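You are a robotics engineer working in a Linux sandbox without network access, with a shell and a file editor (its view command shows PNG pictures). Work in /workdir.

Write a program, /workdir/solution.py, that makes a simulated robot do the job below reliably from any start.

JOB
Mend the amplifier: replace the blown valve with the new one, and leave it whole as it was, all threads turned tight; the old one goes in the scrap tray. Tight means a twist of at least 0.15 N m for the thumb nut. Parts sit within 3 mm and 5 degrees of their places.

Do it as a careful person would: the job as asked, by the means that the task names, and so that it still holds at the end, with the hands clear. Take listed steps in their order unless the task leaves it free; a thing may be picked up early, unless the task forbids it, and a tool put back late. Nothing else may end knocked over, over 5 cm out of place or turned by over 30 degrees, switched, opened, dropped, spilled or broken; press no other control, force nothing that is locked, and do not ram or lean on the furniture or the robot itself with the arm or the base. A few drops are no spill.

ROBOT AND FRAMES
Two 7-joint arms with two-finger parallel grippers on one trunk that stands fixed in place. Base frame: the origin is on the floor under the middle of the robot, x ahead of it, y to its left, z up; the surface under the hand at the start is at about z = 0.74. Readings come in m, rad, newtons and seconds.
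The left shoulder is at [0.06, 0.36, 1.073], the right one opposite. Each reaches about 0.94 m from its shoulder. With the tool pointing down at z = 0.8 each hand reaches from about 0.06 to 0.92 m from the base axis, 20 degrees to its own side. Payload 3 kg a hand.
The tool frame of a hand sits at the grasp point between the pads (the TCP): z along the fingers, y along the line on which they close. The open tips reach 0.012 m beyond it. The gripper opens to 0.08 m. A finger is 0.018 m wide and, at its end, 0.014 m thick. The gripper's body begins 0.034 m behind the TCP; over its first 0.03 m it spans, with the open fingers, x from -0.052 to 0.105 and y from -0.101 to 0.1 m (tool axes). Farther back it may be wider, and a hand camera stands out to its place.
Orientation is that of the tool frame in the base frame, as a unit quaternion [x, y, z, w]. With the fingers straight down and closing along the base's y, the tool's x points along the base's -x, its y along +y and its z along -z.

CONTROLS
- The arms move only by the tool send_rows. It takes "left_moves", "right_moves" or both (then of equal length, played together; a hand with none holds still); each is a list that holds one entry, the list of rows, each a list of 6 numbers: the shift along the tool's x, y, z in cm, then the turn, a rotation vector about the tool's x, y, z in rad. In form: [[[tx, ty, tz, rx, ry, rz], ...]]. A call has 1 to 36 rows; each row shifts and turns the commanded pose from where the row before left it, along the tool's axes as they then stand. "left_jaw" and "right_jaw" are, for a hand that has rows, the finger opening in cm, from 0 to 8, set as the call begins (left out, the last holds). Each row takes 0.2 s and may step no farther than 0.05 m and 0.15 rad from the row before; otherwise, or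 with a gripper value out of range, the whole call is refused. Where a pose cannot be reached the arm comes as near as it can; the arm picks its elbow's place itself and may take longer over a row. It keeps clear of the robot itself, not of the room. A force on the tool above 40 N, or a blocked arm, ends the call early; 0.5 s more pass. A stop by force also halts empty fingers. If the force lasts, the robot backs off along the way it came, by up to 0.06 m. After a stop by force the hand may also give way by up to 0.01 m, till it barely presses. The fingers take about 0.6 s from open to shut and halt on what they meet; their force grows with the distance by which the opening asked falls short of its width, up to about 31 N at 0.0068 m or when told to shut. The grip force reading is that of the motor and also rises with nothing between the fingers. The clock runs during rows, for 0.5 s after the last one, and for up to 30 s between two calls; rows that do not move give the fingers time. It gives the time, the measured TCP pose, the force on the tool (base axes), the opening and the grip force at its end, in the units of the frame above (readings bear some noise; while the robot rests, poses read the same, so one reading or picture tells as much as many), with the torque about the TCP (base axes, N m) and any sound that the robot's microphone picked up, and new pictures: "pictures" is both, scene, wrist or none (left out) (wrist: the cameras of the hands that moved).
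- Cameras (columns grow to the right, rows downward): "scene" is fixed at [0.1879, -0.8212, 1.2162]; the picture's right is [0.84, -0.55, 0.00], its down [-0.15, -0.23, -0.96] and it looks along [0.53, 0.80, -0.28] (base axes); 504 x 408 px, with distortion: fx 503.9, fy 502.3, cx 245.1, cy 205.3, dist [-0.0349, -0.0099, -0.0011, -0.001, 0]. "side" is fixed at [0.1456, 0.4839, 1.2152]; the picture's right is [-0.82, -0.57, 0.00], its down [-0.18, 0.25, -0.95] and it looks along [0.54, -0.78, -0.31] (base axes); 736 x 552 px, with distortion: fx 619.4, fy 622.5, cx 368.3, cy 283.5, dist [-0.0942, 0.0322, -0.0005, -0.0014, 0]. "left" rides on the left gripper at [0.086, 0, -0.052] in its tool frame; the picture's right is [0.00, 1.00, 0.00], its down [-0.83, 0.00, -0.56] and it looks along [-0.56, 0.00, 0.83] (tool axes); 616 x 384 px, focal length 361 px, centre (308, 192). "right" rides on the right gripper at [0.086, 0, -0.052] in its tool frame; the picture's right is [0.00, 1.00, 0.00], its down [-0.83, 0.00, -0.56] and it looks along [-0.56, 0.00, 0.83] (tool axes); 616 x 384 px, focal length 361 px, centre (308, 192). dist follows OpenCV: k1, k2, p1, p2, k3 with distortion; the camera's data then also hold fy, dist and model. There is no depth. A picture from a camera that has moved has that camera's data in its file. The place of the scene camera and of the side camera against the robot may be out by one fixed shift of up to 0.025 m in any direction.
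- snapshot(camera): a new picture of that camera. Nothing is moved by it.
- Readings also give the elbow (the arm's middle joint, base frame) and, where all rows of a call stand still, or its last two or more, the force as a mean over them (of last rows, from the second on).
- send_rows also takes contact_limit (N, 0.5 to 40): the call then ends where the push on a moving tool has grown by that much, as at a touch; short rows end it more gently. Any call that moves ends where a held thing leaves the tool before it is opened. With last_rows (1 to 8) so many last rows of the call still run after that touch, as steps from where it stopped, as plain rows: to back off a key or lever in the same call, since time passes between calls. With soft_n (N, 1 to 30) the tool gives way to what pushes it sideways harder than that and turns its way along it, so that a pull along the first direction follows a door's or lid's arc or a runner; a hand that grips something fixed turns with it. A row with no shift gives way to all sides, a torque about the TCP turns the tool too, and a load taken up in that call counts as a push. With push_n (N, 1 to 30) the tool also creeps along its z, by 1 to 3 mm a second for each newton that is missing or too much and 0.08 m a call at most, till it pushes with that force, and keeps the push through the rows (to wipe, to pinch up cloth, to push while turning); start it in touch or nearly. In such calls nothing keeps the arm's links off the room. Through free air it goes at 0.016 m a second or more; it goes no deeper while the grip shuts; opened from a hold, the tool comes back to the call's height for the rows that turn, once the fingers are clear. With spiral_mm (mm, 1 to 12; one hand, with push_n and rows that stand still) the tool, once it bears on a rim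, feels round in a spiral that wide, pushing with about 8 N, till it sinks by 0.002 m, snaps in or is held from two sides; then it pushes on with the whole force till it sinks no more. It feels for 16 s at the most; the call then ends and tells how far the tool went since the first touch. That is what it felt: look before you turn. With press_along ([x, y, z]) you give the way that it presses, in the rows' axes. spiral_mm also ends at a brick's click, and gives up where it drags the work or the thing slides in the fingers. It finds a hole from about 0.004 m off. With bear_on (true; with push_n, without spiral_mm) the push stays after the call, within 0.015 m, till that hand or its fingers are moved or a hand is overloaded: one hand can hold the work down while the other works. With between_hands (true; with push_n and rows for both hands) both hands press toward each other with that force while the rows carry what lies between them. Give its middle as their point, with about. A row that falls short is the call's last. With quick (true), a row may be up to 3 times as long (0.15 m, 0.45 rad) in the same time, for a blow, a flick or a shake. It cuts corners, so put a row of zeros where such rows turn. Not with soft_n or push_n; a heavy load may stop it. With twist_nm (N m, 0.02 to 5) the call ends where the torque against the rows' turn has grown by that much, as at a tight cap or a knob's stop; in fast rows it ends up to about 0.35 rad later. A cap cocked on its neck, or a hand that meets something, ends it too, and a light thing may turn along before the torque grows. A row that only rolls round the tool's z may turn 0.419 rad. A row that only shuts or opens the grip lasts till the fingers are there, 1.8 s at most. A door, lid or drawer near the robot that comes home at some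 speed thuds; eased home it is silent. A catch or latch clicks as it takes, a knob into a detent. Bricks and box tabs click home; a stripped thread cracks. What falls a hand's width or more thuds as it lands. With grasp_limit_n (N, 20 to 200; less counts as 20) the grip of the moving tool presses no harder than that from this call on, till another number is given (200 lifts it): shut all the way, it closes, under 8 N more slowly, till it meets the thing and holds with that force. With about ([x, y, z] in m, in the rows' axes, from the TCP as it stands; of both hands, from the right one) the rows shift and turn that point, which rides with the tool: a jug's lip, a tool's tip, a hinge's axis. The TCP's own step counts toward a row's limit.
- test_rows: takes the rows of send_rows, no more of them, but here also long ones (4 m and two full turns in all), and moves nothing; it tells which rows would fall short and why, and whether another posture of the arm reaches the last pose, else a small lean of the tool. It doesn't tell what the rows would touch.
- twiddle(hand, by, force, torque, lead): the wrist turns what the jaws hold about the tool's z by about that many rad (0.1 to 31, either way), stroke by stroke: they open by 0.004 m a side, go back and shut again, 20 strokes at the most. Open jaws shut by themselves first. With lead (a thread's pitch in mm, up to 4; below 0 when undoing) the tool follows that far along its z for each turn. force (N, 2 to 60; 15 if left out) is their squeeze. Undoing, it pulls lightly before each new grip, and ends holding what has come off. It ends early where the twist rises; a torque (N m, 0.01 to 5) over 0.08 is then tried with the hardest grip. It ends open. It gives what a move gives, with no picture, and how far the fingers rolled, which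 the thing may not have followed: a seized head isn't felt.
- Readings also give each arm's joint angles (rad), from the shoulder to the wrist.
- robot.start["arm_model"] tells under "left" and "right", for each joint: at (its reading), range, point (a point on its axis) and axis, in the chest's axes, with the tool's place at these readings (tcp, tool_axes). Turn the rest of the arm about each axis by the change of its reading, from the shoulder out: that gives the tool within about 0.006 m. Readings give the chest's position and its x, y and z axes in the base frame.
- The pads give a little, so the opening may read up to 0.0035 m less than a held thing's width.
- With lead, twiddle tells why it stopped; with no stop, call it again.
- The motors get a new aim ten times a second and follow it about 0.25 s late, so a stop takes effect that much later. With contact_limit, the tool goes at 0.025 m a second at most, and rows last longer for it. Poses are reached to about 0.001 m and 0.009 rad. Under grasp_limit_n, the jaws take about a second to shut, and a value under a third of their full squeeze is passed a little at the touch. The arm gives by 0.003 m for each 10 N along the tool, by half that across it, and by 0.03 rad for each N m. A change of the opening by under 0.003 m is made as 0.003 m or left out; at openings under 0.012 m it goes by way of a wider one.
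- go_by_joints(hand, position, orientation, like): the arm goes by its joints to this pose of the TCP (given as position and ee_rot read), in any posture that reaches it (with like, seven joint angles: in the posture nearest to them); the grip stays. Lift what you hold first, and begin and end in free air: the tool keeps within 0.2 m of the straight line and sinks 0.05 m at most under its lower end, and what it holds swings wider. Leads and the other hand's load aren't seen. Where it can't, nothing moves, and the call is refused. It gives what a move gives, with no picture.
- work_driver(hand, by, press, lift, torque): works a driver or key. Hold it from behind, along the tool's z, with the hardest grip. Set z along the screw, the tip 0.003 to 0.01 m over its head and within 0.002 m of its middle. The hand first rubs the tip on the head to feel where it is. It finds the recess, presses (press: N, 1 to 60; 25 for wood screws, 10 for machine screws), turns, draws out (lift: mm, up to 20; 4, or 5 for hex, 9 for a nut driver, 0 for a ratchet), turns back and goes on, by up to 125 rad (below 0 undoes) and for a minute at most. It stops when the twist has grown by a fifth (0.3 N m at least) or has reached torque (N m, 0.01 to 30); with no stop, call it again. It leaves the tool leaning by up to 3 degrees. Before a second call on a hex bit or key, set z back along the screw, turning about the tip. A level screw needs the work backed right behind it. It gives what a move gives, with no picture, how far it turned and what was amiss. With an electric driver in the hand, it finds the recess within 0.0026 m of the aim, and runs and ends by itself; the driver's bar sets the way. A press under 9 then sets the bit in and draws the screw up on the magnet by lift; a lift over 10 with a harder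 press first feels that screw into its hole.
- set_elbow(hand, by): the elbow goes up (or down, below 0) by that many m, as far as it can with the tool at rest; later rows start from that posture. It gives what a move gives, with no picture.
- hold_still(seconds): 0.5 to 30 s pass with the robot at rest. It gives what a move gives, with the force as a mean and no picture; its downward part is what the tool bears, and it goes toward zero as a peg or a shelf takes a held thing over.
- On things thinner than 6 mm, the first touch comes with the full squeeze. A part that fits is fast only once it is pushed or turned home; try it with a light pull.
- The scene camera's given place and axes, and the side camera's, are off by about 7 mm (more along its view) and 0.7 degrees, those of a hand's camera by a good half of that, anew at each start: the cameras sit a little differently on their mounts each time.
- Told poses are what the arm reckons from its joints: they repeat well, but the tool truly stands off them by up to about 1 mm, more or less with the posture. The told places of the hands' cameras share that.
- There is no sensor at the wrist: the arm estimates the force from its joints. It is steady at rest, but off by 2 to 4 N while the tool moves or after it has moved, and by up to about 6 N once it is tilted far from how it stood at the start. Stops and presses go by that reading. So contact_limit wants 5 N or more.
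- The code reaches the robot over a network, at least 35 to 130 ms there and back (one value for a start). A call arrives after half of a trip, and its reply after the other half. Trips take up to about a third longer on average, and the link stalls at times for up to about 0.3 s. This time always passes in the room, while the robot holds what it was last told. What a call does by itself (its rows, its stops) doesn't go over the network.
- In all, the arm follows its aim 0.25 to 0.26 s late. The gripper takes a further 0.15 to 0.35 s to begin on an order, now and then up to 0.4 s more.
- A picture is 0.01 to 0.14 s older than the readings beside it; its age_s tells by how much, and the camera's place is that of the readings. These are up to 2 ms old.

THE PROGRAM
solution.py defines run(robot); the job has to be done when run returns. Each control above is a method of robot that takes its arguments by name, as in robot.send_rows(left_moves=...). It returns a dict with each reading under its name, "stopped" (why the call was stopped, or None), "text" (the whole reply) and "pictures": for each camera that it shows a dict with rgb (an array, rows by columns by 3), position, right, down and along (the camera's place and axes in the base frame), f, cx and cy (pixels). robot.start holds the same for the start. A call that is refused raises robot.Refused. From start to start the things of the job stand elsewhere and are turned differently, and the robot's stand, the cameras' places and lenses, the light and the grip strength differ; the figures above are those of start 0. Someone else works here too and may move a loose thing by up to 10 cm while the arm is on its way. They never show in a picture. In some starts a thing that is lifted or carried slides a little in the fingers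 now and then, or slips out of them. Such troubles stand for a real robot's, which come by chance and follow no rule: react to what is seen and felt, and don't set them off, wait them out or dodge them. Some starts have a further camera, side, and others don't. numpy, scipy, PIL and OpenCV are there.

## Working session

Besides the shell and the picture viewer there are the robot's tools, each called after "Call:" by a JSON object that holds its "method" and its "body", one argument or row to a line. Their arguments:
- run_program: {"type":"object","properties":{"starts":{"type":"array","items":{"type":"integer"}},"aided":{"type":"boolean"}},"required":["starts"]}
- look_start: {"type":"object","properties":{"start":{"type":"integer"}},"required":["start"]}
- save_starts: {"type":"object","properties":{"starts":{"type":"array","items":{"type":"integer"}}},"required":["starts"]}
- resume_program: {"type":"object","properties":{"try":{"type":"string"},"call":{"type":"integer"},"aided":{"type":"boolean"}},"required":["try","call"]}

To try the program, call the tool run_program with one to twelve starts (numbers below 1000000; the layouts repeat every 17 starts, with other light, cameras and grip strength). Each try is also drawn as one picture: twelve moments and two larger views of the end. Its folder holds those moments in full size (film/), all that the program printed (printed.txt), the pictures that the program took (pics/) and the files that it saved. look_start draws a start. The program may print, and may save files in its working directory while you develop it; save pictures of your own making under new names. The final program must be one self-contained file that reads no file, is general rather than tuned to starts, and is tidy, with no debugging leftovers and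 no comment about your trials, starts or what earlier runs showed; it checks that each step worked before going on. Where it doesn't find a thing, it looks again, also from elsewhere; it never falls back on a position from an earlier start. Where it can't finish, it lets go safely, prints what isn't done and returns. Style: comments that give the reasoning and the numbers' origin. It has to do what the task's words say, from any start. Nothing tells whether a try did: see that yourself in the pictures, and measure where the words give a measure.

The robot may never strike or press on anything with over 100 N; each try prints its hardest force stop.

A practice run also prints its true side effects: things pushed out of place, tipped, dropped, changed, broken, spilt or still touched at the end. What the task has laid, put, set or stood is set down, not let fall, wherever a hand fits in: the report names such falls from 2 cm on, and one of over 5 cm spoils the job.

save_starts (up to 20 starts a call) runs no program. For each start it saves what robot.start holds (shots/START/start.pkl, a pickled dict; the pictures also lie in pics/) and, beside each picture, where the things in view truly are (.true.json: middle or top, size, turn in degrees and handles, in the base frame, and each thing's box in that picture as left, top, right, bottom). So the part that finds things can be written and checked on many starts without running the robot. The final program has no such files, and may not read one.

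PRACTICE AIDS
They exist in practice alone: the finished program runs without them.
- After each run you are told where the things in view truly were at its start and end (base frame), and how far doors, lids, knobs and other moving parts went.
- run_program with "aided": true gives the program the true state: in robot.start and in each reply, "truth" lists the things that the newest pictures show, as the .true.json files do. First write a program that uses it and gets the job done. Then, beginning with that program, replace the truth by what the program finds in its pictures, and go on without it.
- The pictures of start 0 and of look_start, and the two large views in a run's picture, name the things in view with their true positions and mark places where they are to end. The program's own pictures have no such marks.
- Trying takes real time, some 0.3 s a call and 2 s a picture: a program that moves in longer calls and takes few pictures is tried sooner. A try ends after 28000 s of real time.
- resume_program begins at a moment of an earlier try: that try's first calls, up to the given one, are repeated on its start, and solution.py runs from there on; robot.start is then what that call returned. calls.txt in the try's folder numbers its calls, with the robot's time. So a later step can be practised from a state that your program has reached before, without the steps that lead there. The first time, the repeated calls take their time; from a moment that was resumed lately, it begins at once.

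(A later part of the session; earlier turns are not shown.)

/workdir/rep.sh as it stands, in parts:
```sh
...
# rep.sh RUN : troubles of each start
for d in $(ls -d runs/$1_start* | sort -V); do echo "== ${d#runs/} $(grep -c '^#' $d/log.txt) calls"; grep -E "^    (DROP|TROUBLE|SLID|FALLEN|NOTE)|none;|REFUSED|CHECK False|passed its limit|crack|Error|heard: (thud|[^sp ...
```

Call:
{"method": "run_program", "body": {
  "starts": [0,3,5,11],
  "aided": true
}}

```text
start 0: the program ran to its end; ended at 1231 s after 829 calls; force stops 0; side effects: none; picture: runs/060_start0/film.png
truly, at the start (base frame, m): valve retainer middle [0.706, -0.195, 0.884], turned -90.0 degrees; valve cage middle [0.706, -0.195, 0.864], turned -90.0 degrees; valve middle [0.706, -0.15, 0.837], turned -90.0 degrees; valve middle [0.554, -0.271, 0.794], turned -101.0 degrees; thumb nut middle [0.706, -0.195, 0.895], turned -90.0 degrees; thumb nut middle [0.706, -0.094, 0.922], turned -90.0 degrees; thumb nut middle [0.706, -0.296, 0.922], turned -90.0 degrees; blown valve middle [0.706, -0.24, 0.837], turned -90.0 degrees; scrap top [0.565, -0.108, 0.744], turned -78.0 degrees; valve holder middle [0.554, -0.271, 0.751], turned -101.0 degrees; diffuser block middle [0.591, -0.483, 0.781], turned -96.0 degrees; diffuser block middle [0.515, -0.485, 0.757], turned -90.0 degrees; scrap tray middle [0.565, -0.108, 0.757], turned -78.0 degrees; diffuser block middle [0.667, -0.483, 0.781], turned -91.0 degrees; diffuser block middle [0.515, -0.56, 0.757], turned -84.0 degrees; diffuser block middle [0.588, -0.56, 0.769], turned -87.0 degrees
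truly, at the end (base frame, m): valve retainer middle [0.706, -0.195, 0.884], turned -90.0 degrees; valve cage middle [0.706, -0.195, 0.864], turned -90.0 degrees; valve middle [0.706, -0.15, 0.837], turned -90.0 degrees; valve middle [0.554, -0.271, 0.794], turned -101.0 degrees; thumb nut middle [0.706, -0.195, 0.895], turned -90.0 degrees; thumb nut middle [0.706, -0.094, 0.922], turned -90.0 degrees; thumb nut middle [0.602, 0.08, 0.747], turned 167.0 degrees; blown valve middle [0.706, -0.24, 0.837], turned -90.0 degrees; scrap top [0.565, -0.108, 0.744], turned -78.0 degrees
stood at [0.385 0.3   0.784] 123 lean 1.31 [([0.394, 0.286, 0.747], 148.0, 180)]
Trying again: the right cage nut lay upside down.
after [([0.601, 0.079, 0.747], 152.0, 0)] [0.6  0.08 0.74]
stood at [0.43  0.215 0.781] 46 lean 1.21 [([0.451, 0.232, 0.747], -114.0, 0)]
after [([0.601, 0.08, 0.747], -168.0, 0)] [0.6  0.08 0.74]
stood at [0.44  0.265 0.784] 21 lean 1.27 [([0.443, 0.265, 0.753], -70.0, 90)]
Trying again: the right cage nut stood on its edge.
after [([0.602, 0.079, 0.747], -171.0, 0)] [0.6  0.08 0.74]
stood at [0.455 0.26  0.784] 4 lean 1.27 [([0.456, 0.259, 0.753], -86.0, 90)]
Trying again: the right cage nut stood on its edge.
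after [([0.602, 0.08, 0.747], 167.0, 0)] [0.6  0.08 0.74]
The new valve is in, and the amplifier is closed and tight.

start 3: the program ran to its end; ended at 1111 s after 751 calls; force stops 0; side effects: none; picture: runs/060_start3/film.png
truly, at the start (base frame, m): valve retainer middle [0.756, -0.145, 0.884], turned -90.0 degrees; valve cage middle [0.756, -0.145, 0.864], turned -90.0 degrees; valve middle [0.756, -0.1, 0.837], turned -90.0 degrees; valve middle [0.611, -0.35, 0.794], turned -82.0 degrees; thumb nut middle [0.756, -0.145, 0.895], turned -90.0 degrees; thumb nut middle [0.756, -0.044, 0.922], turned -90.0 degrees; thumb nut middle [0.756, -0.246, 0.922], turned -90.0 degrees; blown valve middle [0.756, -0.19, 0.837], turned -90.0 degrees; scrap top [0.621, -0.216, 0.744], turned -20.0 degrees; red plug middle [0.654, 0.256, 0.746], turned 90.0 degrees; red plug middle [0.654, 0.294, 0.746], turned 90.0 degrees; diffuser block middle [0.641, -0.433, 0.781], turned -96.0 degrees; valve holder middle [0.611, -0.35, 0.751], turned -82.0 degrees; red patch lead middle [0.753, 0.275, 0.743]; diffuser block middle [0.565, -0.435, 0.757], turned -90.0 degrees; orange plug middle [0.654, 0.328, 0.746], turned 90.0 degrees
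truly, at the end (base frame, m): valve retainer middle [0.756, -0.145, 0.884], turned -90.0 degrees; valve cage middle [0.756, -0.145, 0.864], turned -90.0 degrees; valve middle [0.756, -0.1, 0.837], turned -90.0 degrees; valve middle [0.611, -0.35, 0.794], turned -82.0 degrees; thumb nut middle [0.756, -0.145, 0.895], turned -90.0 degrees; thumb nut middle [0.756, -0.044, 0.922], turned -90.0 degrees; thumb nut middle [0.603, -0.043, 0.747], turned 105.0 degrees; blown valve middle [0.756, -0.19, 0.837], turned -90.0 degrees; scrap top [0.621, -0.216, 0.744], turned -20.0 degrees
stood at [0.47  0.22  0.784] 45 lean 1.26 [([0.473, 0.222, 0.753], 135.0, 90)]
Trying again: could not pick up the right cage nut.
Trying again: could not pick up the right cage nut.
Trying again: could not pick up the right cage nut.
Trying again: could not pick up the right cage nut.
Trying again: the right cage nut stood on its edge.
Stopped: the right cage nut slipped out of the fingers.
Not done: aside; after; stand; aside; after; stand; aside; after; stand; aside; after; x; x.

start 5: the program ran to its end; ended at 2677 s after 1879 calls; force stops 6, the hardest at 40 N; side effects: none; picture: runs/060_start5/film.png
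truly, at the start (base frame, m): valve retainer middle [0.656, 0.005, 0.884], turned -90.0 degrees; valve cage middle [0.656, 0.005, 0.864], turned -90.0 degrees; valve middle [0.656, 0.05, 0.837], turned -90.0 degrees; valve middle [0.631, -0.196, 0.794], turned -113.0 degrees; thumb nut middle [0.656, 0.005, 0.895], turned -90.0 degrees; thumb nut middle [0.656, 0.106, 0.922], turned -90.0 degrees; thumb nut middle [0.656, -0.096, 0.922], turned -90.0 degrees; blown valve middle [0.656, -0.04, 0.837], turned -90.0 degrees; scrap top [0.497, 0.06, 0.744], turned -94.0 degrees; diffuser block middle [0.541, -0.283, 0.781], turned -96.0 degrees; diffuser block middle [0.617, -0.283, 0.781], turned -91.0 degrees; diffuser block middle [0.693, -0.28, 0.793], turned -95.0 degrees; diffuser block middle [0.538, -0.36, 0.769], turned -87.0 degrees; diffuser block middle [0.465, -0.285, 0.757], turned -90.0 degrees; diffuser block middle [0.465, -0.36, 0.757], turned -84.0 degrees; diffuser block middle [0.538, -0.435, 0.757], turned -95.0 degrees
truly, at the end (base frame, m): valve retainer middle [0.656, 0.005, 0.884], turned -90.0 degrees; valve cage middle [0.656, 0.005, 0.864], turned -90.0 degrees; valve middle [0.656, 0.05, 0.837], turned -90.0 degrees; valve middle [0.631, -0.196, 0.794], turned -113.0 degrees; thumb nut middle [0.656, 0.005, 0.895], turned -90.0 degrees; thumb nut middle [0.656, 0.106, 0.922], turned -90.0 degrees; thumb nut middle [0.537, -0.22, 0.747], turned 176.0 degrees; blown valve middle [0.656, -0.04, 0.837], turned -90.0 degrees; scrap top [0.497, 0.06, 0.744], turned -94.0 degrees; diffuser block middle [0.465, -0.51, 0.757], turned -85.0 degrees
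stood at [ 0.55  -0.13   0.781] -10 lean 1.25 [([0.553, -0.131, 0.753], 81.0, 90)]
Trying again: could not pick up the right cage nut.
Trying again: the right cage nut stood on its edge.
after [([0.5, -0.099, 0.747], -143.0, 0)] [ 0.5  -0.1   0.74]
stood at [ 0.535 -0.14   0.781] -14 lean 1.25 [([0.539, -0.141, 0.753], -103.0, 90)]
Trying again: the right cage nut stood on its edge.
after [([0.5, -0.099, 0.747], -34.0, 0)] [ 0.5  -0.1   0.74]
stood at [ 0.52  -0.165  0.781] -43 lean 1.25 [([0.522, -0.165, 0.753], 43.0, 90)]
Trying again: could not pick up the right cage nut.
Trying again: could not pick up the right cage nut.
Trying again: the right cage nut stood on its edge.
after [([0.502, -0.098, 0.747], 153.0, 0)] [ 0.5  -0.1   0.74]
stood at [ 0.515 -0.2    0.781] -49 lean 1.25 [([0.518, -0.201, 0.753], -140.0, 90)]
Trying again: the right cage nut stood on its edge.
Trying again: could not pick up the right cage nut.
Trying again: could not pick up the right cage nut.
Trying again: could not pick up the right cage nut.
Trying again: could not pick up the right cage nut.
Stopped: could not pick up the right cage nut.
Not done: aside; after; x; x.

start 11: the program ran to its end; ended at 1731 s after 1190 calls; force stops 2, the hardest at 40 N; side effects: none; picture: runs/060_start11/film.png
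truly, at the start (base frame, m): valve retainer middle [0.656, -0.195, 0.884], turned -90.0 degrees; valve cage middle [0.656, -0.195, 0.864], turned -90.0 degrees; valve middle [0.656, -0.15, 0.837], turned -90.0 degrees; valve middle [0.494, -0.334, 0.794], turned -93.0 degrees; thumb nut middle [0.656, -0.195, 0.895], turned -90.0 degrees; thumb nut middle [0.656, -0.094, 0.922], turned -90.0 degrees; thumb nut middle [0.656, -0.296, 0.922], turned -90.0 degrees; blown valve middle [0.656, -0.24, 0.837], turned -90.0 degrees; scrap top [0.498, -0.041, 0.744], turned -82.0 degrees; diffuser block middle [0.541, -0.483, 0.781], turned -96.0 degrees; red patch lead middle [0.653, 0.225, 0.743]; diffuser block middle [0.617, -0.483, 0.781], turned -91.0 degrees; diffuser block middle [0.693, -0.48, 0.793], turned -95.0 degrees; red plug middle [0.554, 0.206, 0.746], turned 90.0 degrees; red plug middle [0.554, 0.244, 0.746], turned 90.0 degrees; valve holder middle [0.494, -0.334, 0.751], turned -93.0 degrees
truly, at the end (base frame, m): valve retainer middle [0.656, -0.195, 0.884], turned -90.0 degrees; valve cage middle [0.656, -0.195, 0.864], turned -90.0 degrees; valve middle [0.656, -0.15, 0.837], turned -90.0 degrees; valve middle [0.494, -0.334, 0.794], turned -93.0 degrees; thumb nut middle [0.656, -0.195, 0.895], turned -90.0 degrees; thumb nut middle [0.656, -0.094, 0.922], turned -90.0 degrees; thumb nut middle [0.541, 0.225, 0.747], turned -75.0 degrees; blown valve middle [0.656, -0.24, 0.837], turned -90.0 degrees; scrap top [0.509, -0.042, 0.744], turned -85.0 degrees; diffuser block middle [0.465, -0.56, 0.757], turned -84.0 degrees; diffuser block middle [0.465, -0.71, 0.757], turned -85.0 degrees; diffuser block middle [0.465, -0.485, 0.757], turned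 -90.0 degrees
stood at [0.395 0.18  0.778] 5 lean 1.16 [([0.417, 0.181, 0.747], 171.0, 0)]
after [([0.51, -0.209, 0.747], 63.0, 0)] [ 0.51 -0.21  0.74]
stood at [0.385 0.21  0.781] 98 lean 1.22 [([0.382, 0.231, 0.747], -146.0, 0)]
after [([0.509, -0.209, 0.747], 109.0, 0)] [ 0.51 -0.21  0.74]
stood at [0.485 0.19  0.784] -9 lean 1.28 [([0.486, 0.19, 0.753], 81.0, 90)]
Trying again: the right cage nut stood on its edge.
Trying again: the right cage nut stood on its edge.
after [([0.51, -0.21, 0.747], -133.0, 0)] [ 0.51 -0.21  0.74]
stood at [0.5   0.205 0.784] -16 lean 1.28 [([0.502, 0.205, 0.753], -106.0, 90)]
Trying again: the right cage nut stood on its edge.
Trying again: the right cage nut stood on its edge.
Trying again: the right cage nut stood on its edge.
Trying again: could not pick up the right cage nut.
Trying again: the right cage nut stood on its edge.
Stopped: could not pick up the right cage nut.
Not done: aside; after; x; x.
```

```bash
cd /workdir && cp main_056.py solution.py
```

```text
(no output)
```

```bash
cd /workdir && for s in 3 11; do echo "=== $s"; grep -E "^    (TROUBLE|FALLEN|NOTE|SIGHT)|drag|passed its limit|heard" runs/060_start$s/log.txt | sed -E 's/ (q7=|q=|el=|Tz=|g=)[^ ]*//g; s/; the commanded.*//; s/attempt>put_aside>take>//; s/\(\[0.[67]56, [^)]*\), //g' | grep -v "travel" | cut -c1-200 | tail -n +1 | head -75; done
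```

```text
=== 3
    TROUBLE there is no room for the cage
    SIGHT right cage nut at [0.7557, -0.2465, 0.922] yaw -0.0 tilt 0.0 ERR [-0.3, -0.5, 0.0] yaw 0.0 truetilt 0
    NOTE stood at [0.47  0.22  0.784] 45 lean 1.26 [([0.473, 0.222, 0.753], 135.0, 90)]
    FALLEN right cage nut at [0.4692, 0.2188, 0.751] yaw -0.0 tilt 0.0 ERR [-3.8, -3.2, -2.0] yaw 135.0 truetilt 90
    SIGHT right cage nut none; truth [([0.473, 0.222, 0.753], 90)]
    SIGHT right cage nut none; truth [([0.473, 0.222, 0.753], 90)]
    SIGHT right cage nut none; truth [([0.473, 0.222, 0.753], 90)]
    SIGHT right cage nut at [0.4688, 0.2182, 0.751] yaw -0.0 tilt 0.0 ERR [-4.2, -3.8, -2.0] yaw 135.0 truetilt 90
    SIGHT right cage nut none; truth [([0.473, 0.222, 0.753], 90)]
    SIGHT right cage nut none; truth [([0.473, 0.222, 0.753], 90)]
    SIGHT right cage nut none; truth [([0.473, 0.222, 0.753], 90)]
    SIGHT right cage nut none; truth [([0.473, 0.222, 0.753], 90)]
    SIGHT right cage nut at [0.4689, 0.2182, 0.751] yaw -0.0 tilt 0.0 ERR [-4.1, -3.8, -2.0] yaw 135.0 truetilt 90
    SIGHT right cage nut none; truth [([0.473, 0.222, 0.753], 90)]
    SIGHT right cage nut none; truth [([0.473, 0.222, 0.753], 90)]
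    SIGHT right cage nut none; truth [([0.473, 0.222, 0.753], 90)]
    SIGHT right cage nut none; truth [([0.473, 0.222, 0.753], 90)]
    SIGHT right cage nut at [0.4688, 0.218, 0.751] yaw -0.0 tilt 0.0 ERR [-4.2, -4.0, -2.0] yaw 135.0 truetilt 90
    SIGHT right cage nut none; truth [([0.473, 0.222, 0.753], 90)]
    SIGHT right cage nut none; truth [([0.473, 0.222, 0.753], 90)]
    SIGHT right cage nut none; truth [([0.473, 0.222, 0.753], 90)]
    SIGHT right cage nut none; truth [([0.473, 0.222, 0.753], 90)]
    SIGHT right cage nut at [0.4687, 0.2184, 0.751] yaw -0.0 tilt 0.0 ERR [-4.3, -3.6, -2.0] yaw 135.0 truetilt 90
    SIGHT right cage nut none; truth [([0.473, 0.222, 0.753], 90)]
    TROUBLE could not pick up the right cage nut
    FALLEN right cage nut at [0.4705, 0.2205, 0.747] yaw -0.0 tilt 0.0 ERR [-2.5, -1.5, -6.0] yaw 135.0 truetilt 90
    SIGHT right cage nut none; truth [([0.473, 0.222, 0.753], 90)]
    SIGHT right cage nut none; truth [([0.473, 0.222, 0.753], 90)]
    SIGHT right cage nut at [0.4654, 0.2202, 0.747] yaw -0.0 tilt 0.0 ERR [-7.6, -1.8, -6.0] yaw 135.0 truetilt 90 UPTURNED
    SIGHT right cage nut none; truth [([0.473, 0.222, 0.753], 90)]
    SIGHT right cage nut none; truth [([0.473, 0.222, 0.753], 90)]
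    SIGHT right cage nut none; truth [([0.473, 0.222, 0.753], 90)]
    SIGHT right cage nut none; truth [([0.473, 0.222, 0.753], 90)]
    SIGHT right cage nut at [0.4711, 0.22, 0.747] yaw -0.0 tilt 0.0 ERR [-1.9, -2.0, -6.0] yaw 135.0 truetilt 90
    SIGHT right cage nut none; truth [([0.473, 0.222, 0.753], 90)]
    SIGHT right cage nut none; truth [([0.473, 0.222, 0.753], 90)]
    SIGHT right cage nut none; truth [([0.473, 0.222, 0.753], 90)]
    SIGHT right cage nut at [0.4688, 0.2196, 0.747] yaw -0.0 tilt 0.0 ERR [-4.2, -2.4, -6.0] yaw 135.0 truetilt 90 UPTURNED
    SIGHT right cage nut none; truth [([0.473, 0.222, 0.753], 90)]
    SIGHT right cage nut none; truth [([0.473, 0.222, 0.753], 90)]
    SIGHT right cage nut none; truth [([0.473, 0.222, 0.753], 90)]
    SIGHT right cage nut none; truth [([0.473, 0.222, 0.753], 90)]
    SIGHT right cage nut at [0.4706, 0.2198, 0.747] yaw -0.0 tilt 0.0 ERR [-2.4, -2.2, -6.0] yaw 135.0 truetilt 90
    SIGHT right cage nut none; truth [([0.473, 0.222, 0.753], 90)]
    TROUBLE could not pick up the right cage nut
    FALLEN right cage nut at [0.4704, 0.2207, 0.747] yaw -0.0 tilt 0.0 ERR [-2.6, -1.3, -6.0] yaw 135.0 truetilt 90
    SIGHT right cage nut none; truth [([0.473, 0.222, 0.753], 90)]
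    SIGHT right cage nut none; truth [([0.473, 0.222, 0.753], 90)]
    SIGHT right cage nut at [0.4651, 0.2205, 0.747] yaw -0.0 tilt 0.0 ERR [-7.9, -1.5, -6.0] yaw 135.0 truetilt 90 UPTURNED
    SIGHT right cage nut none; truth [([0.473, 0.222, 0.753], 90)]
    SIGHT right cage nut none; truth [([0.473, 0.222, 0.753], 90)]
    SIGHT right cage nut none; truth [([0.473, 0.222, 0.753], 90)]
    SIGHT right cage nut at [0.4694, 0.2195, 0.747] yaw -0.0 tilt 0.0 ERR [-3.6, -2.5, -6.0] yaw 135.0 truetilt 90 UPTURNED
    SIGHT right cage nut none; truth [([0.473, 0.222, 0.753], 90)]
    SIGHT right cage nut none; truth [([0.473, 0.222, 0.753], 90)]
    SIGHT right cage nut none; truth [([0.473, 0.222, 0.753], 90)]
    SIGHT right cage nut at [0.4654, 0.2205, 0.747] yaw -0.0 tilt 0.0 ERR [-7.6, -1.5, -6.0] yaw 135.0 truetilt 90 UPTURNED
    SIGHT right cage nut none; truth [([0.473, 0.222, 0.753], 90)]
    SIGHT right cage nut none; truth [([0.473, 0.222, 0.753], 90)]
    SIGHT right cage nut none; truth [([0.473, 0.222, 0.753], 90)]
    SIGHT right cage nut none; truth [([0.473, 0.222, 0.753], 90)]
    SIGHT right cage nut at [0.471, 0.2199, 0.747] yaw -0.0 tilt 0.0 ERR [-2.0, -2.1, -6.0] yaw 135.0 truetilt 90
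    SIGHT right cage nut none; truth [([0.473, 0.222, 0.753], 90)]
    TROUBLE could not pick up the right cage nut
    FALLEN right cage nut at [0.4696, 0.22, 0.747] yaw -0.0 tilt 0.0 ERR [-3.4, -2.0, -6.0] yaw 135.0 truetilt 90
    SIGHT right cage nut none; truth [([0.473, 0.222, 0.753], 90)]
    SIGHT right cage nut none; truth [([0.473, 0.222, 0.753], 90)]
    SIGHT right cage nut at [0.4653, 0.2207, 0.747] yaw -0.0 tilt 0.0 ERR [-7.7, -1.3, -6.0] yaw 135.0 truetilt 90 UPTURNED
    SIGHT right cage nut none; truth [([0.473, 0.222, 0.753], 90)]
    SIGHT right cage nut none; truth [([0.473, 0.222, 0.753], 90)]
    SIGHT right cage nut none; truth [([0.473, 0.222, 0.753], 90)]
    SIGHT right cage nut none; truth [([0.473, 0.222, 0.753], 90)]
    SIGHT right cage nut at [0.4708, 0.2198, 0.747] yaw -0.0 tilt 0.0 ERR [-2.2, -2.2, -6.0] yaw 135.0 truetilt 90
    SIGHT right cage nut none; truth [([0.473, 0.222, 0.753], 90)]
    SIGHT right cage nut none; truth [([0.473, 0.222, 0.753], 90)]
=== 11
    TROUBLE the left hand did not get to [ 0.616 -0.234  1.093]: out of reach
    TROUBLE the left hand did not get to [ 0.641 -0.194  1.027]: out of reach
    TROUBLE there is no room for the retainer
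    SIGHT right cage nut at [0.6566, -0.2968, 0.922] yaw -0.0 tilt 0.0 ERR [0.6, -0.8, 0.0] yaw 0.0 truetilt 0
    NOTE stood at [0.395 0.18  0.778] 5 lean 1.16 [([0.417, 0.181, 0.747], 171.0, 0)]
    FALLEN right cage nut at [0.4176, 0.1801, 0.747] yaw -0.0 tilt 0.0 ERR [0.6, -0.9, 0.0] yaw 99.0 truetilt 0
    SIGHT right cage nut at [0.4175, 0.181, 0.747] yaw -0.0 tilt 0.0 ERR [0.5, 0.0, 0.0] yaw 99.0 truetilt 0
    SIGHT right cage nut at [0.4179, 0.1809, 0.747] yaw -0.0 tilt 0.0 ERR [0.9, -0.1, 0.0] yaw 99.0 truetilt 0
    SIGHT right cage nut at [0.5113, -0.2091, 0.747] yaw -0.0 tilt 0.0 ERR [1.3, -0.1, 0.0] yaw -153.0 truetilt 0
    NOTE after [([0.51, -0.209, 0.747], 63.0, 0)] [ 0.51 -0.21  0.74]
    SIGHT right cage nut at [0.511, -0.2089, 0.747] yaw -0.0 tilt 0.0 ERR [1.0, 0.1, 0.0] yaw -153.0 truetilt 0
    SIGHT right cage nut at [0.5114, -0.2091, 0.747] yaw -0.0 tilt 0.0 ERR [1.4, -0.1, 0.0] yaw -153.0 truetilt 0
    NOTE stood at [0.385 0.21  0.781] 98 lean 1.22 [([0.382, 0.231, 0.747], -146.0, 0)]
    FALLEN right cage nut at [0.3834, 0.23, 0.747] yaw -0.0 tilt 0.0 ERR [1.4, -1.0, 0.0] yaw 56.0 truetilt 0
    SIGHT right cage nut at [0.383, 0.2315, 0.747] yaw -0.0 tilt 0.0 ERR [1.0, 0.5, 0.0] yaw 56.0 truetilt 0
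    SIGHT right cage nut at [0.3834, 0.2312, 0.747] yaw -0.0 tilt 0.0 ERR [1.4, 0.2, 0.0] yaw 56.0 truetilt 0
    SIGHT right cage nut at [0.5099, -0.2089, 0.747] yaw -0.0 tilt 0.0 ERR [0.9, 0.1, 0.0] yaw 161.0 truetilt 0
    NOTE after [([0.509, -0.209, 0.747], 109.0, 0)] [ 0.51 -0.21  0.74]
    SIGHT right cage nut at [0.5097, -0.2085, 0.747] yaw -0.0 tilt 0.0 ERR [0.7, 0.5, 0.0] yaw 161.0 truetilt 0
    SIGHT right cage nut at [0.5101, -0.2089, 0.747] yaw -0.0 tilt 0.0 ERR [1.1, 0.1, 0.0] yaw 161.0 truetilt 0
    NOTE stood at [0.485 0.19  0.784] -9 lean 1.28 [([0.486, 0.19, 0.753], 81.0, 90)]
#503 t=719 r hand_for>find_fallen>inspect_nut>tip_over>drag>lower contact_limit=7 p=[0.4847, 0.1909, 0.7767] yaw=1.700 F=[1.1, -1.1, -1.1] o=0.0 hardest press of base, trunk or arm so far: 42 N | stop
#504 t=722 r hand_for>find_fallen>inspect_nut>tip_over>drag push_n=7 press_along=[-1.114608864978729e-18, -7.824919385031121e-19, 0.9999999999999977] p=[0.5101, 0.1891, 0.7767] yaw=1.700 F=[-0.4, -2.1
#506 t=723 r hand_for>find_fallen>inspect_nut>tip_over>drag>move  p=[0.5103, 0.1882, 0.8224] yaw=1.698 F=[1.5, -0.4, -1.2] o=0.0 hardest press of base, trunk or arm so far: 42 N
#507 t=724 r hand_for>find_fallen>inspect_nut>tip_over>drag>move  p=[0.5097, 0.1889, 0.8269] yaw=1.700 F=[1.1, -1.6, 0.1] o=0.0 hardest press of base, trunk or arm so far: 42 N
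    TROUBLE the right cage nut stood on its edge
#559 t=800 r hand_for>find_fallen>inspect_nut>tip_over>drag>lower contact_limit=7 p=[0.509, 0.1914, 0.7769] yaw=1.676 F=[-0.2, -3.4, 5.5] o=0.0 hardest press of base, trunk or arm so far: 42 N
#560 t=803 r hand_for>find_fallen>inspect_nut>tip_over>drag push_n=7 press_along=[-2.1516206713451494e-18, 4.365784281086971e-19, 1.0000000000000022] p=[0.5344, 0.1886, 0.7786] yaw=1.676 F=[0.9, -2.5,
#562 t=804 r hand_for>find_fallen>inspect_nut>tip_over>drag>move  p=[0.5336, 0.188, 0.8222] yaw=1.676 F=[0.5, -0.4, -1.7] o=0.0 hardest press of base, trunk or arm so far: 42 N
#563 t=805 r hand_for>find_fallen>inspect_nut>tip_over>drag>move  p=[0.5343, 0.1883, 0.8292] yaw=1.676 F=[-0.9, -2.4, 0.1] o=0.0 hardest press of base, trunk or arm so far: 42 N
    TROUBLE the right cage nut stood on its edge
    FALLEN right cage nut at [0.5447, 0.1868, 0.747] yaw -96.8 tilt 0.0 ERR [0.7, -0.2, 0.0] yaw 21.2 truetilt 0
    SIGHT right cage nut at [0.5426, 0.1874, 0.747] yaw -0.0 tilt 0.0 ERR [-1.4, 0.4, 0.0] yaw 118.0 truetilt 0
#618 t=891 l fetch>make_room>drag_clear>drag>lower contact_limit=7 p=[0.5445, 0.1887, 0.7688] yaw=0.707 F=[0.4, -0.2, 0.5] o=0.0 hardest press of base, trunk or arm so far: 42 N | stopped in row 23 (l
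#619 t=894 l fetch>make_room>drag_clear>drag push_n=7 press_along=[0.4794255386042014, -1.9410864307265397e-17, 0.8775825618903691] p=[0.5053, 0.1666, 0.7686] yaw=0.707 F=[1.4, 1.1, 7.2] o=0.0 hardest
#621 t=896 l fetch>make_room>drag_clear>drag>move  p=[0.5046, 0.1664, 0.8159] yaw=0.706 F=[-0.5, 1.4, 0.1] o=0.0 hardest press of base, trunk or arm so far: 42 N
    SIGHT right cage nut at [0.5032, 0.1659, 0.747] yaw -0.0 tilt 0.0 ERR [-0.8, 0.9, 0.0] yaw 118.0 truetilt 0
    SIGHT right cage nut at [0.5037, 0.1661, 0.747] yaw -0.0 tilt 0.0 ERR [-0.3, 1.1, 0.0] yaw 118.0 truetilt 0
    SIGHT right cage nut at [0.509, -0.2099, 0.747] yaw -0.0 tilt 0.0 ERR [-1.0, 0.1, 0.0] yaw 43.0 truetilt 0
    NOTE after [([0.51, -0.21, 0.747], -133.0, 0)] [ 0.51 -0.21  0.74]
    SIGHT right cage nut at [0.5117, -0.2098, 0.747] yaw -0.0 tilt 0.0 ERR [1.7, 0.2, 0.0] yaw 43.0 truetilt 0
    SIGHT right cage nut at [0.5116, -0.2102, 0.747] yaw -0.0 tilt 0.0 ERR [1.6, -0.2, 0.0] yaw 43.0 truetilt 0
    NOTE stood at [0.5   0.205 0.784] -16 lean 1.28 [([0.502, 0.205, 0.753], -106.0, 90)]
#763 t=1110 r hand_for>find_fallen>inspect_nut>tip_over>drag>lower contact_limit=7 p=[0.5018, 0.2037, 0.7767] yaw=1.691 F=[1.9, -0.6, 1.4] o=0.0 hardest press of base, trunk or arm so far: 42 N | stop
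#764 t=1112 r hand_for>find_fallen>inspect_nut>tip_over>drag push_n=7 press_along=[6.414316945351076e-19, 1.4865055982773093e-19, 1.0] p=[0.5268, 0.202, 0.7767] yaw=1.690 F=[-1.8, -2.6, 5.5] o=0.0 har
#766 t=1114 r hand_for>find_fallen>inspect_nut>tip_over>drag>move  p=[0.5266, 0.2012, 0.8221] yaw=1.690 F=[-2.3, -1.7, -0.7] o=0.0 hardest press of base, trunk or arm so far: 42 N
#767 t=1114 r hand_for>find_fallen>inspect_nut>tip_over>drag>move  p=[0.5259, 0.2028, 0.8266] yaw=1.691 F=[-1.0, -0.8, -0.8] o=0.0 hardest press of base, trunk or arm so far: 42 N
    TROUBLE the right cage nut stood on its edge
#821 t=1194 l hand_for>find_fallen>inspect_nut>tip_over>drag>lower contact_limit=7 p=[0.5212, 0.2059, 0.7767] yaw=-1.106 F=[0.0, 0.1, 2.2] o=0.0 hardest press of base, trunk or arm so far: 42 N | stop
#822 t=1195 l hand_for>find_fallen>inspect_nut>tip_over>drag push_n=7 press_along=[2.8639800914045026e-19, -4.2130101204131217e-20, 1.0000000000000007] p=[0.5213, 0.2057, 0.7764] yaw=-1.106 F=[0.0, 0.
#824 t=1197 l hand_for>find_fallen>inspect_nut>tip_over>drag>move  p=[0.5218, 0.206, 0.8259] yaw=-1.106 F=[1.3, -1.4, -0.4] o=0.0 hardest press of base, trunk or arm so far: 42 N
    TROUBLE the right cage nut stood on its edge
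#876 t=1272 l hand_for>find_fallen>inspect_nut>tip_over>drag>lower contact_limit=7 p=[0.522, 0.2056, 0.7763] yaw=-1.113 F=[0.0, 0.6, 4.2] o=0.0 hardest press of base, trunk or arm so far: 42 N | stopp
#877 t=1275 l hand_for>find_fallen>inspect_nut>tip_over>drag push_n=7 press_along=[6.770422684480788e-19, -1.1632334144965144e-19, 0.9999999999999976] p=[0.547, 0.1974, 0.7764] yaw=-1.114 F=[0.1, -0.1
#879 t=1276 l hand_for>find_fallen>inspect_nut>tip_over>drag>move  p=[0.5461, 0.1978, 0.8252] yaw=-1.113 F=[-1.4, -0.4, 0.1] o=0.0 hardest press of base, trunk or arm so far: 42 N
    TROUBLE the right cage nut stood on its edge
    FALLEN right cage nut at [0.5346, 0.2002, 0.747] yaw -107.2 tilt 0.0 ERR [-0.4, -1.8, -3.0] yaw -104.2 truetilt 42
    SIGHT right cage nut at [0.5309, 0.2039, 0.747] yaw -0.0 tilt 0.0 ERR [-4.1, 1.9, -3.0] yaw 3.0 truetilt 42
#935 t=1357 l fetch>make_room>drag_clear>drag>lower contact_limit=7 p=[0.529, 0.2033, 0.7706] yaw=0.205 F=[0.9, 0.8, 1.3] o=0.0 hardest press of base, trunk or arm so far: 42 N | stopped in row 21 (le
#936 t=1358 l fetch>make_room>drag_clear>drag>lower  p=[0.5289, 0.2036, 0.773] yaw=0.205 F=[0.5, 0.7, 0.0] o=0.0 hardest press of base, trunk or arm so far: 42 N
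#937 t=1359 l fetch>make_room>drag_clear>drag>lower contact_limit=7 p=[0.5287, 0.2028, 0.7709] yaw=0.204 F=[1.7, -0.3, 1.0] o=0.0 hardest press of base, trunk or arm so far: 42 N | stopped in row 4 (l
#938 t=1360 l fetch>make_room>drag_clear>drag>lower  p=[0.5285, 0.2031, 0.7729] yaw=0.204 F=[1.7, -0.5, -1.8] o=0.0 hardest press of base, trunk or arm so far: 42 N
#939 t=1364 l fetch>make_room>drag_clear>drag push_n=7 press_along=[0.47942553860420417, -3.9790613627255316e-17, 0.8775825618903736] p=[0.4693, 0.2382, 0.7549] yaw=0.198 F=[5.2, -2.8, 5.5] o=0.0 hard
#941 t=1366 l fetch>make_room>drag_clear>drag>move  p=[0.4686, 0.2385, 0.8031] yaw=0.198 F=[1.1, 0.5, -0.2] o=0.0 hardest press of base, trunk or arm so far: 42 N
    SIGHT right cage nut none; truth [([0.534, 0.209, 0.75], 40)]
    SIGHT right cage nut at [0.528, 0.2095, 0.747] yaw -0.0 tilt 0.0 ERR [-6.0, 0.5, -3.0] yaw -8.0 truetilt 40
#955 t=1396 l fetch>make_room>drag_clear>drag>lower contact_limit=7 p=[0.5265, 0.2088, 0.7666] yaw=-0.054 F=[3.0, -0.5, 0.1] o=0.0 hardest press of base, trunk or arm so far: 42 N | stopped in row 23 
#956 t=1399 l fetch>make_room>drag_clear>drag push_n=7 press_along=[0.4794255386042021, -6.814462791875034e-18, 0.8775825618903706] p=[0.503, 0.2328, 0.7576] yaw=-0.046 F=[2.8, -2.2, 1.2] o=0.0 hardes
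#958 t=1400 l fetch>make_room>drag_clear>drag>move  p=[0.5028, 0.2327, 0.8067] yaw=-0.048 F=[1.9, 0.2, -1.1] o=0.0 hardest press of base, trunk or arm so far: 42 N
    SIGHT right cage nut none; truth [([0.533, 0.213, 0.75], 38)]
    SIGHT right cage nut at [0.5272, 0.2143, 0.747] yaw -0.0 tilt 0.0 ERR [-5.8, 1.3, -3.0] yaw -8.0 truetilt 38
#974 t=1432 l fetch>make_room>drag_clear>drag>lower contact_limit=7 p=[0.5252, 0.2137, 0.7661] yaw=-0.041 F=[1.5, -1.0, 1.1] o=0.0 hardest press of base, trunk or arm so far: 42 N | stopped in row 23 
#975 t=1435 l fetch>make_room>drag_clear>drag push_n=7 press_along=[0.4794255386042029, -2.606763717604e-19, 0.8775825618903721] p=[0.5035, 0.237, 0.7581] yaw=-0.041 F=[0.5, -1.5, -1.2] o=0.0 hardest 
#977 t=1436 l fetch>make_room>drag_clear>drag>move  p=[0.5031, 0.2373, 0.8083] yaw=-0.043 F=[1.4, -1.3, -0.9] o=0.0 hardest press of base, trunk or arm so far: 42 N
    SIGHT right cage nut none; truth [([0.534, 0.214, 0.75], 37)]
```

```bash
cd /workdir && grep -E "^    (TROUBLE|FALLEN|NOTE|SIGHT)|drag|passed its limit|heard" runs/060_start5/log.txt | sed -E 's/ (q7=|q=|el=|Tz=|g=)[^ ]*//g; s/; the commanded.*//; s/attempt>put_aside>take>//; s/\(\[0.[67]56, [^)]*\), //g' | grep -v "drag>travel" | cut -c1-190 | tail -n 100
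```

```text
    SIGHT right cage nut at [0.5322, -0.1536, 0.747] yaw -0.0 tilt 0.0 ERR [-1.8, 0.4, -5.0] yaw -133.0 truetilt 90
    SIGHT right cage nut none; truth [([0.534, -0.154, 0.752], 90)]
    SIGHT right cage nut none; truth [([0.534, -0.154, 0.752], 90)]
    SIGHT right cage nut none; truth [([0.534, -0.154, 0.752], 90)]
    SIGHT right cage nut at [0.5307, -0.1487, 0.747] yaw -0.0 tilt 0.0 ERR [-3.3, 5.3, -5.0] yaw -133.0 truetilt 90 UPTURNED
    SIGHT right cage nut none; truth [([0.534, -0.154, 0.752], 90)]
    TROUBLE could not pick up the right cage nut
    FALLEN right cage nut at [0.5322, -0.1515, 0.747] yaw -0.0 tilt 0.0 ERR [-1.8, 2.5, -5.0] yaw -133.0 truetilt 90
    SIGHT right cage nut none; truth [([0.534, -0.154, 0.752], 90)]
    SIGHT right cage nut none; truth [([0.534, -0.154, 0.752], 90)]
    SIGHT right cage nut at [0.5304, -0.1489, 0.747] yaw -0.0 tilt 0.0 ERR [-3.6, 5.1, -5.0] yaw -133.0 truetilt 90 UPTURNED
    SIGHT right cage nut none; truth [([0.534, -0.154, 0.752], 90)]
    SIGHT right cage nut none; truth [([0.534, -0.154, 0.752], 90)]
    SIGHT right cage nut none; truth [([0.534, -0.154, 0.752], 90)]
    SIGHT right cage nut at [0.5313, -0.1513, 0.747] yaw -0.0 tilt 0.0 ERR [-2.7, 2.7, -5.0] yaw -133.0 truetilt 90
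    SIGHT right cage nut none; truth [([0.534, -0.154, 0.752], 90)]
    SIGHT right cage nut none; truth [([0.534, -0.154, 0.752], 90)]
    SIGHT right cage nut none; truth [([0.534, -0.154, 0.752], 90)]
    SIGHT right cage nut at [0.5326, -0.1539, 0.747] yaw -0.0 tilt 0.0 ERR [-1.4, 0.1, -5.0] yaw -133.0 truetilt 90
    SIGHT right cage nut none; truth [([0.534, -0.154, 0.752], 90)]
    SIGHT right cage nut none; truth [([0.534, -0.154, 0.752], 90)]
    SIGHT right cage nut none; truth [([0.534, -0.154, 0.752], 90)]
    SIGHT right cage nut at [0.5324, -0.153, 0.747] yaw -0.0 tilt 0.0 ERR [-1.6, 1.0, -5.0] yaw -133.0 truetilt 90
    SIGHT right cage nut none; truth [([0.534, -0.154, 0.752], 90)]
    TROUBLE could not pick up the right cage nut
#1045 t=1552 r hand_for>find_fallen>inspect_nut>tip_over>drag>lower contact_limit=7 p=[0.533, -0.152, 0.7764] yaw=0.419 F=[-1.5, -1.5, -0.2] o=0.0 stopped in row 23 (right hand): touch
#1046 t=1554 r hand_for>find_fallen>inspect_nut>tip_over>drag push_n=7 press_along=[2.294923182365645e-18, 1.5651658607153673e-19, 0.9999999999999986] p=[0.5482, -0.1716, 0.7736] yaw=0.417 F
#1048 t=1556 r hand_for>find_fallen>inspect_nut>tip_over>drag>move  p=[0.5484, -0.1716, 0.8245] yaw=0.419 F=[-1.3, 0.4, -1.4] o=0.0 
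    TROUBLE the right cage nut stood on its edge
    FALLEN right cage nut at [0.546, -0.1636, 0.747] yaw -139.6 tilt 0.0 ERR [-1.0, -0.6, 0.0] yaw 68.4 truetilt 0
    SIGHT right cage nut at [0.5461, -0.1629, 0.747] yaw -0.0 tilt 0.0 ERR [-0.9, 0.1, 0.0] yaw -152.0 truetilt 0
#1104 t=1638 r fetch>make_room>drag_clear>drag>lower contact_limit=7 p=[0.5474, -0.1645, 0.7694] yaw=-0.662 F=[-0.9, 0.7, -0.7] o=0.0 stopped in row 23 (right hand): touch
#1105 t=1641 r fetch>make_room>drag_clear>drag push_n=7 press_along=[0.47942553860420356, 9.856081754427548e-19, 0.877582561890375] p=[0.548, -0.1206, 0.7693] yaw=-0.665 F=[-2.6, -3.6, 8.1] 
#1107 t=1642 r fetch>make_room>drag_clear>drag>move  p=[0.5473, -0.1195, 0.816] yaw=-0.661 F=[-0.9, 1.8, -0.1] o=0.0 
#1108 t=1643 r fetch>make_room>drag_clear>drag>move  p=[0.5481, -0.1213, 0.8199] yaw=-0.664 F=[-0.7, 2.6, -1.6] o=0.0 
    SIGHT right cage nut at [0.5456, -0.1217, 0.747] yaw -0.0 tilt 0.0 ERR [-2.4, 0.3, 0.0] yaw -152.0 truetilt 0
    SIGHT right cage nut at [0.5468, -0.1217, 0.747] yaw -0.0 tilt 0.0 ERR [-1.2, 0.3, 0.0] yaw -152.0 truetilt 0
    SIGHT right cage nut at [0.5003, -0.0979, 0.747] yaw -0.0 tilt 0.0 ERR [-1.7, 0.1, 0.0] yaw 117.0 truetilt 0
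    NOTE after [([0.502, -0.098, 0.747], 153.0, 0)] [ 0.5  -0.1   0.74]
    SIGHT right cage nut at [0.5004, -0.0977, 0.747] yaw -0.0 tilt 0.0 ERR [-1.6, 0.3, 0.0] yaw 117.0 truetilt 0
    SIGHT right cage nut at [0.5011, -0.0985, 0.747] yaw -0.0 tilt 0.0 ERR [-0.9, -0.5, 0.0] yaw 117.0 truetilt 0
    NOTE stood at [ 0.515 -0.2    0.781] -49 lean 1.25 [([0.518, -0.201, 0.753], -140.0, 90)]
#1236 t=1829 r hand_for>find_fallen>inspect_nut>tip_over>drag>lower contact_limit=7 p=[0.5156, -0.2002, 0.7769] yaw=1.126 F=[-1.7, 0.7, 0.0] o=0.0 stopped in row 22 (right hand): touch
#1237 t=1831 r hand_for>find_fallen>inspect_nut>tip_over>drag push_n=7 press_along=[-4.87626906329956e-19, -2.2776323241133328e-18, 0.9999999999999981] p=[0.5331, -0.2196, 0.7783] yaw=1.126 
#1239 t=1833 r hand_for>find_fallen>inspect_nut>tip_over>drag>move  p=[0.5315, -0.219, 0.8239] yaw=1.126 F=[-0.8, 0.6, -1.5] o=0.0 
#1240 t=1834 r hand_for>find_fallen>inspect_nut>tip_over>drag>move  p=[0.5333, -0.2203, 0.8282] yaw=1.126 F=[-1.2, 0.7, -1.0] o=0.0 
    TROUBLE the right cage nut stood on its edge
    FALLEN right cage nut at [0.5352, -0.2203, 0.747] yaw -139.6 tilt 0.0 ERR [-1.8, -0.3, 0.0] yaw -45.6 truetilt 0
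    SIGHT right cage nut at [0.5353, -0.2192, 0.747] yaw -0.0 tilt 0.0 ERR [-1.7, 0.8, 0.0] yaw 94.0 truetilt 0
    SIGHT right cage nut at [0.536, -0.2193, 0.747] yaw -0.0 tilt 0.0 ERR [-1.0, 0.7, 0.0] yaw 94.0 truetilt 0
    SIGHT right cage nut at [0.5357, -0.2188, 0.747] yaw -0.0 tilt 0.0 ERR [-1.3, 1.2, 0.0] yaw 94.0 truetilt 0
    SIGHT right cage nut at [0.5362, -0.2192, 0.747] yaw -0.0 tilt 0.0 ERR [-0.8, 0.8, 0.0] yaw 94.0 truetilt 0
#1322 t=1942 r fetch>close_on>lower contact_limit=8 p=[0.5365, -0.2191, 0.7875] yaw=1.044 F=[-0.3, 1.6, -0.8] o=0.0374 stopped in row 2 (right hand): the force on the tool passed its limit a
    SIGHT right cage nut at [0.5356, -0.2191, 0.747] yaw -0.0 tilt 0.0 ERR [-1.4, 0.9, 0.0] yaw 94.0 truetilt 0
    SIGHT right cage nut at [0.5361, -0.2193, 0.747] yaw -0.0 tilt 0.0 ERR [-0.9, 0.7, 0.0] yaw 94.0 truetilt 0
#1341 t=1970 r fetch>close_on>lower contact_limit=8 p=[0.5364, -0.219, 0.7871] yaw=1.043 F=[-0.8, 0.9, -0.5] o=0.0367 stopped in row 2 (right hand): the force on the tool passed its limit at
    SIGHT right cage nut at [0.5358, -0.2189, 0.747] yaw -0.0 tilt 0.0 ERR [-1.2, 1.1, 0.0] yaw 94.0 truetilt 0
    SIGHT right cage nut at [0.5361, -0.2193, 0.747] yaw -0.0 tilt 0.0 ERR [-0.9, 0.7, 0.0] yaw 94.0 truetilt 0
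    TROUBLE could not pick up the right cage nut
    FALLEN right cage nut at [0.5352, -0.22, 0.747] yaw -0.0 tilt 0.0 ERR [-1.8, -0.0, 0.0] yaw 94.0 truetilt 0
    SIGHT right cage nut at [0.5355, -0.2189, 0.747] yaw -0.0 tilt 0.0 ERR [-1.5, 1.1, 0.0] yaw 94.0 truetilt 0
    SIGHT right cage nut at [0.5362, -0.219, 0.747] yaw -0.0 tilt 0.0 ERR [-0.8, 1.0, 0.0] yaw 94.0 truetilt 0
    SIGHT right cage nut at [0.5356, -0.2188, 0.747] yaw -0.0 tilt 0.0 ERR [-1.4, 1.2, 0.0] yaw 94.0 truetilt 0
    SIGHT right cage nut at [0.536, -0.2194, 0.747] yaw -0.0 tilt 0.0 ERR [-1.0, 0.6, 0.0] yaw 94.0 truetilt 0
    SIGHT right cage nut at [0.536, -0.2189, 0.747] yaw -0.0 tilt 0.0 ERR [-1.0, 1.1, 0.0] yaw 94.0 truetilt 0
    SIGHT right cage nut at [0.5363, -0.2191, 0.747] yaw -0.0 tilt 0.0 ERR [-0.7, 0.9, 0.0] yaw 94.0 truetilt 0
    SIGHT right cage nut at [0.5356, -0.2189, 0.747] yaw -0.0 tilt 0.0 ERR [-1.4, 1.1, 0.0] yaw 94.0 truetilt 0
    SIGHT right cage nut at [0.5363, -0.2191, 0.747] yaw -0.0 tilt 0.0 ERR [-0.7, 0.9, 0.0] yaw 94.0 truetilt 0
    TROUBLE could not pick up the right cage nut
    FALLEN right cage nut at [0.5353, -0.2201, 0.747] yaw -0.0 tilt 0.0 ERR [-1.7, -0.1, 0.0] yaw 94.0 truetilt 0
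    SIGHT right cage nut at [0.5357, -0.219, 0.747] yaw -0.0 tilt 0.0 ERR [-1.3, 1.0, 0.0] yaw 94.0 truetilt 0
    SIGHT right cage nut at [0.5363, -0.2193, 0.747] yaw -0.0 tilt 0.0 ERR [-0.7, 0.7, 0.0] yaw 94.0 truetilt 0
    SIGHT right cage nut at [0.5354, -0.2189, 0.747] yaw -0.0 tilt 0.0 ERR [-1.6, 1.1, 0.0] yaw 94.0 truetilt 0
    SIGHT right cage nut at [0.5361, -0.2195, 0.747] yaw -0.0 tilt 0.0 ERR [-0.9, 0.5, 0.0] yaw 94.0 truetilt 0
#1573 t=2274 r fetch>close_on>lower contact_limit=8 p=[0.5362, -0.2194, 0.7871] yaw=1.047 F=[-0.6, 1.1, -0.7] o=0.0367 stopped in row 2 (right hand): the force on the tool passed its limit a
    SIGHT right cage nut at [0.5359, -0.2191, 0.747] yaw -0.0 tilt 0.0 ERR [-1.1, 0.9, 0.0] yaw 94.0 truetilt 0
    SIGHT right cage nut at [0.5361, -0.2191, 0.747] yaw -0.0 tilt 0.0 ERR [-0.9, 0.9, 0.0] yaw 94.0 truetilt 0
    SIGHT right cage nut at [0.5356, -0.219, 0.747] yaw -0.0 tilt 0.0 ERR [-1.4, 1.0, 0.0] yaw 94.0 truetilt 0
    SIGHT right cage nut at [0.5363, -0.2191, 0.747] yaw -0.0 tilt 0.0 ERR [-0.7, 0.9, 0.0] yaw 94.0 truetilt 0
    TROUBLE could not pick up the right cage nut
    FALLEN right cage nut at [0.5351, -0.2201, 0.747] yaw -0.0 tilt 0.0 ERR [-1.9, -0.1, 0.0] yaw 94.0 truetilt 0
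    SIGHT right cage nut at [0.5356, -0.2188, 0.747] yaw -0.0 tilt 0.0 ERR [-1.4, 1.2, 0.0] yaw 94.0 truetilt 0
    SIGHT right cage nut at [0.5366, -0.2192, 0.747] yaw -0.0 tilt 0.0 ERR [-0.4, 0.8, 0.0] yaw 94.0 truetilt 0
    SIGHT right cage nut at [0.5357, -0.2189, 0.747] yaw -0.0 tilt 0.0 ERR [-1.3, 1.1, 0.0] yaw 94.0 truetilt 0
    SIGHT right cage nut at [0.5362, -0.2191, 0.747] yaw -0.0 tilt 0.0 ERR [-0.8, 0.9, 0.0] yaw 94.0 truetilt 0
    SIGHT right cage nut at [0.5356, -0.2186, 0.747] yaw -0.0 tilt 0.0 ERR [-1.4, 1.4, 0.0] yaw 94.0 truetilt 0
    SIGHT right cage nut at [0.5361, -0.2192, 0.747] yaw -0.0 tilt 0.0 ERR [-0.9, 0.8, 0.0] yaw 94.0 truetilt 0
    SIGHT right cage nut at [0.5356, -0.2188, 0.747] yaw -0.0 tilt 0.0 ERR [-1.4, 1.2, 0.0] yaw 94.0 truetilt 0
    SIGHT right cage nut at [0.536, -0.2192, 0.747] yaw -0.0 tilt 0.0 ERR [-1.0, 0.8, 0.0] yaw 94.0 truetilt 0
    TROUBLE could not pick up the right cage nut
    FALLEN right cage nut at [0.5352, -0.22, 0.747] yaw -0.0 tilt 0.0 ERR [-1.8, -0.0, 0.0] yaw 94.0 truetilt 0
    SIGHT right cage nut at [0.5358, -0.2189, 0.747] yaw -0.0 tilt 0.0 ERR [-1.2, 1.1, 0.0] yaw 94.0 truetilt 0
    SIGHT right cage nut at [0.5364, -0.2189, 0.747] yaw -0.0 tilt 0.0 ERR [-0.6, 1.1, 0.0] yaw 94.0 truetilt 0
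    SIGHT right cage nut at [0.5358, -0.2188, 0.747] yaw -0.0 tilt 0.0 ERR [-1.2, 1.2, 0.0] yaw 94.0 truetilt 0
    SIGHT right cage nut at [0.5363, -0.219, 0.747] yaw -0.0 tilt 0.0 ERR [-0.7, 1.0, 0.0] yaw 94.0 truetilt 0
    SIGHT right cage nut at [0.5355, -0.2189, 0.747] yaw -0.0 tilt 0.0 ERR [-1.5, 1.1, 0.0] yaw 94.0 truetilt 0
    SIGHT right cage nut at [0.5361, -0.2191, 0.747] yaw -0.0 tilt 0.0 ERR [-0.9, 0.9, 0.0] yaw 94.0 truetilt 0
    SIGHT right cage nut at [0.5355, -0.219, 0.747] yaw -0.0 tilt 0.0 ERR [-1.5, 1.0, 0.0] yaw 94.0 truetilt 0
    SIGHT right cage nut at [0.5362, -0.2192, 0.747] yaw -0.0 tilt 0.0 ERR [-0.8, 0.8, 0.0] yaw 94.0 truetilt 0
    TROUBLE could not pick up the right cage nut
```

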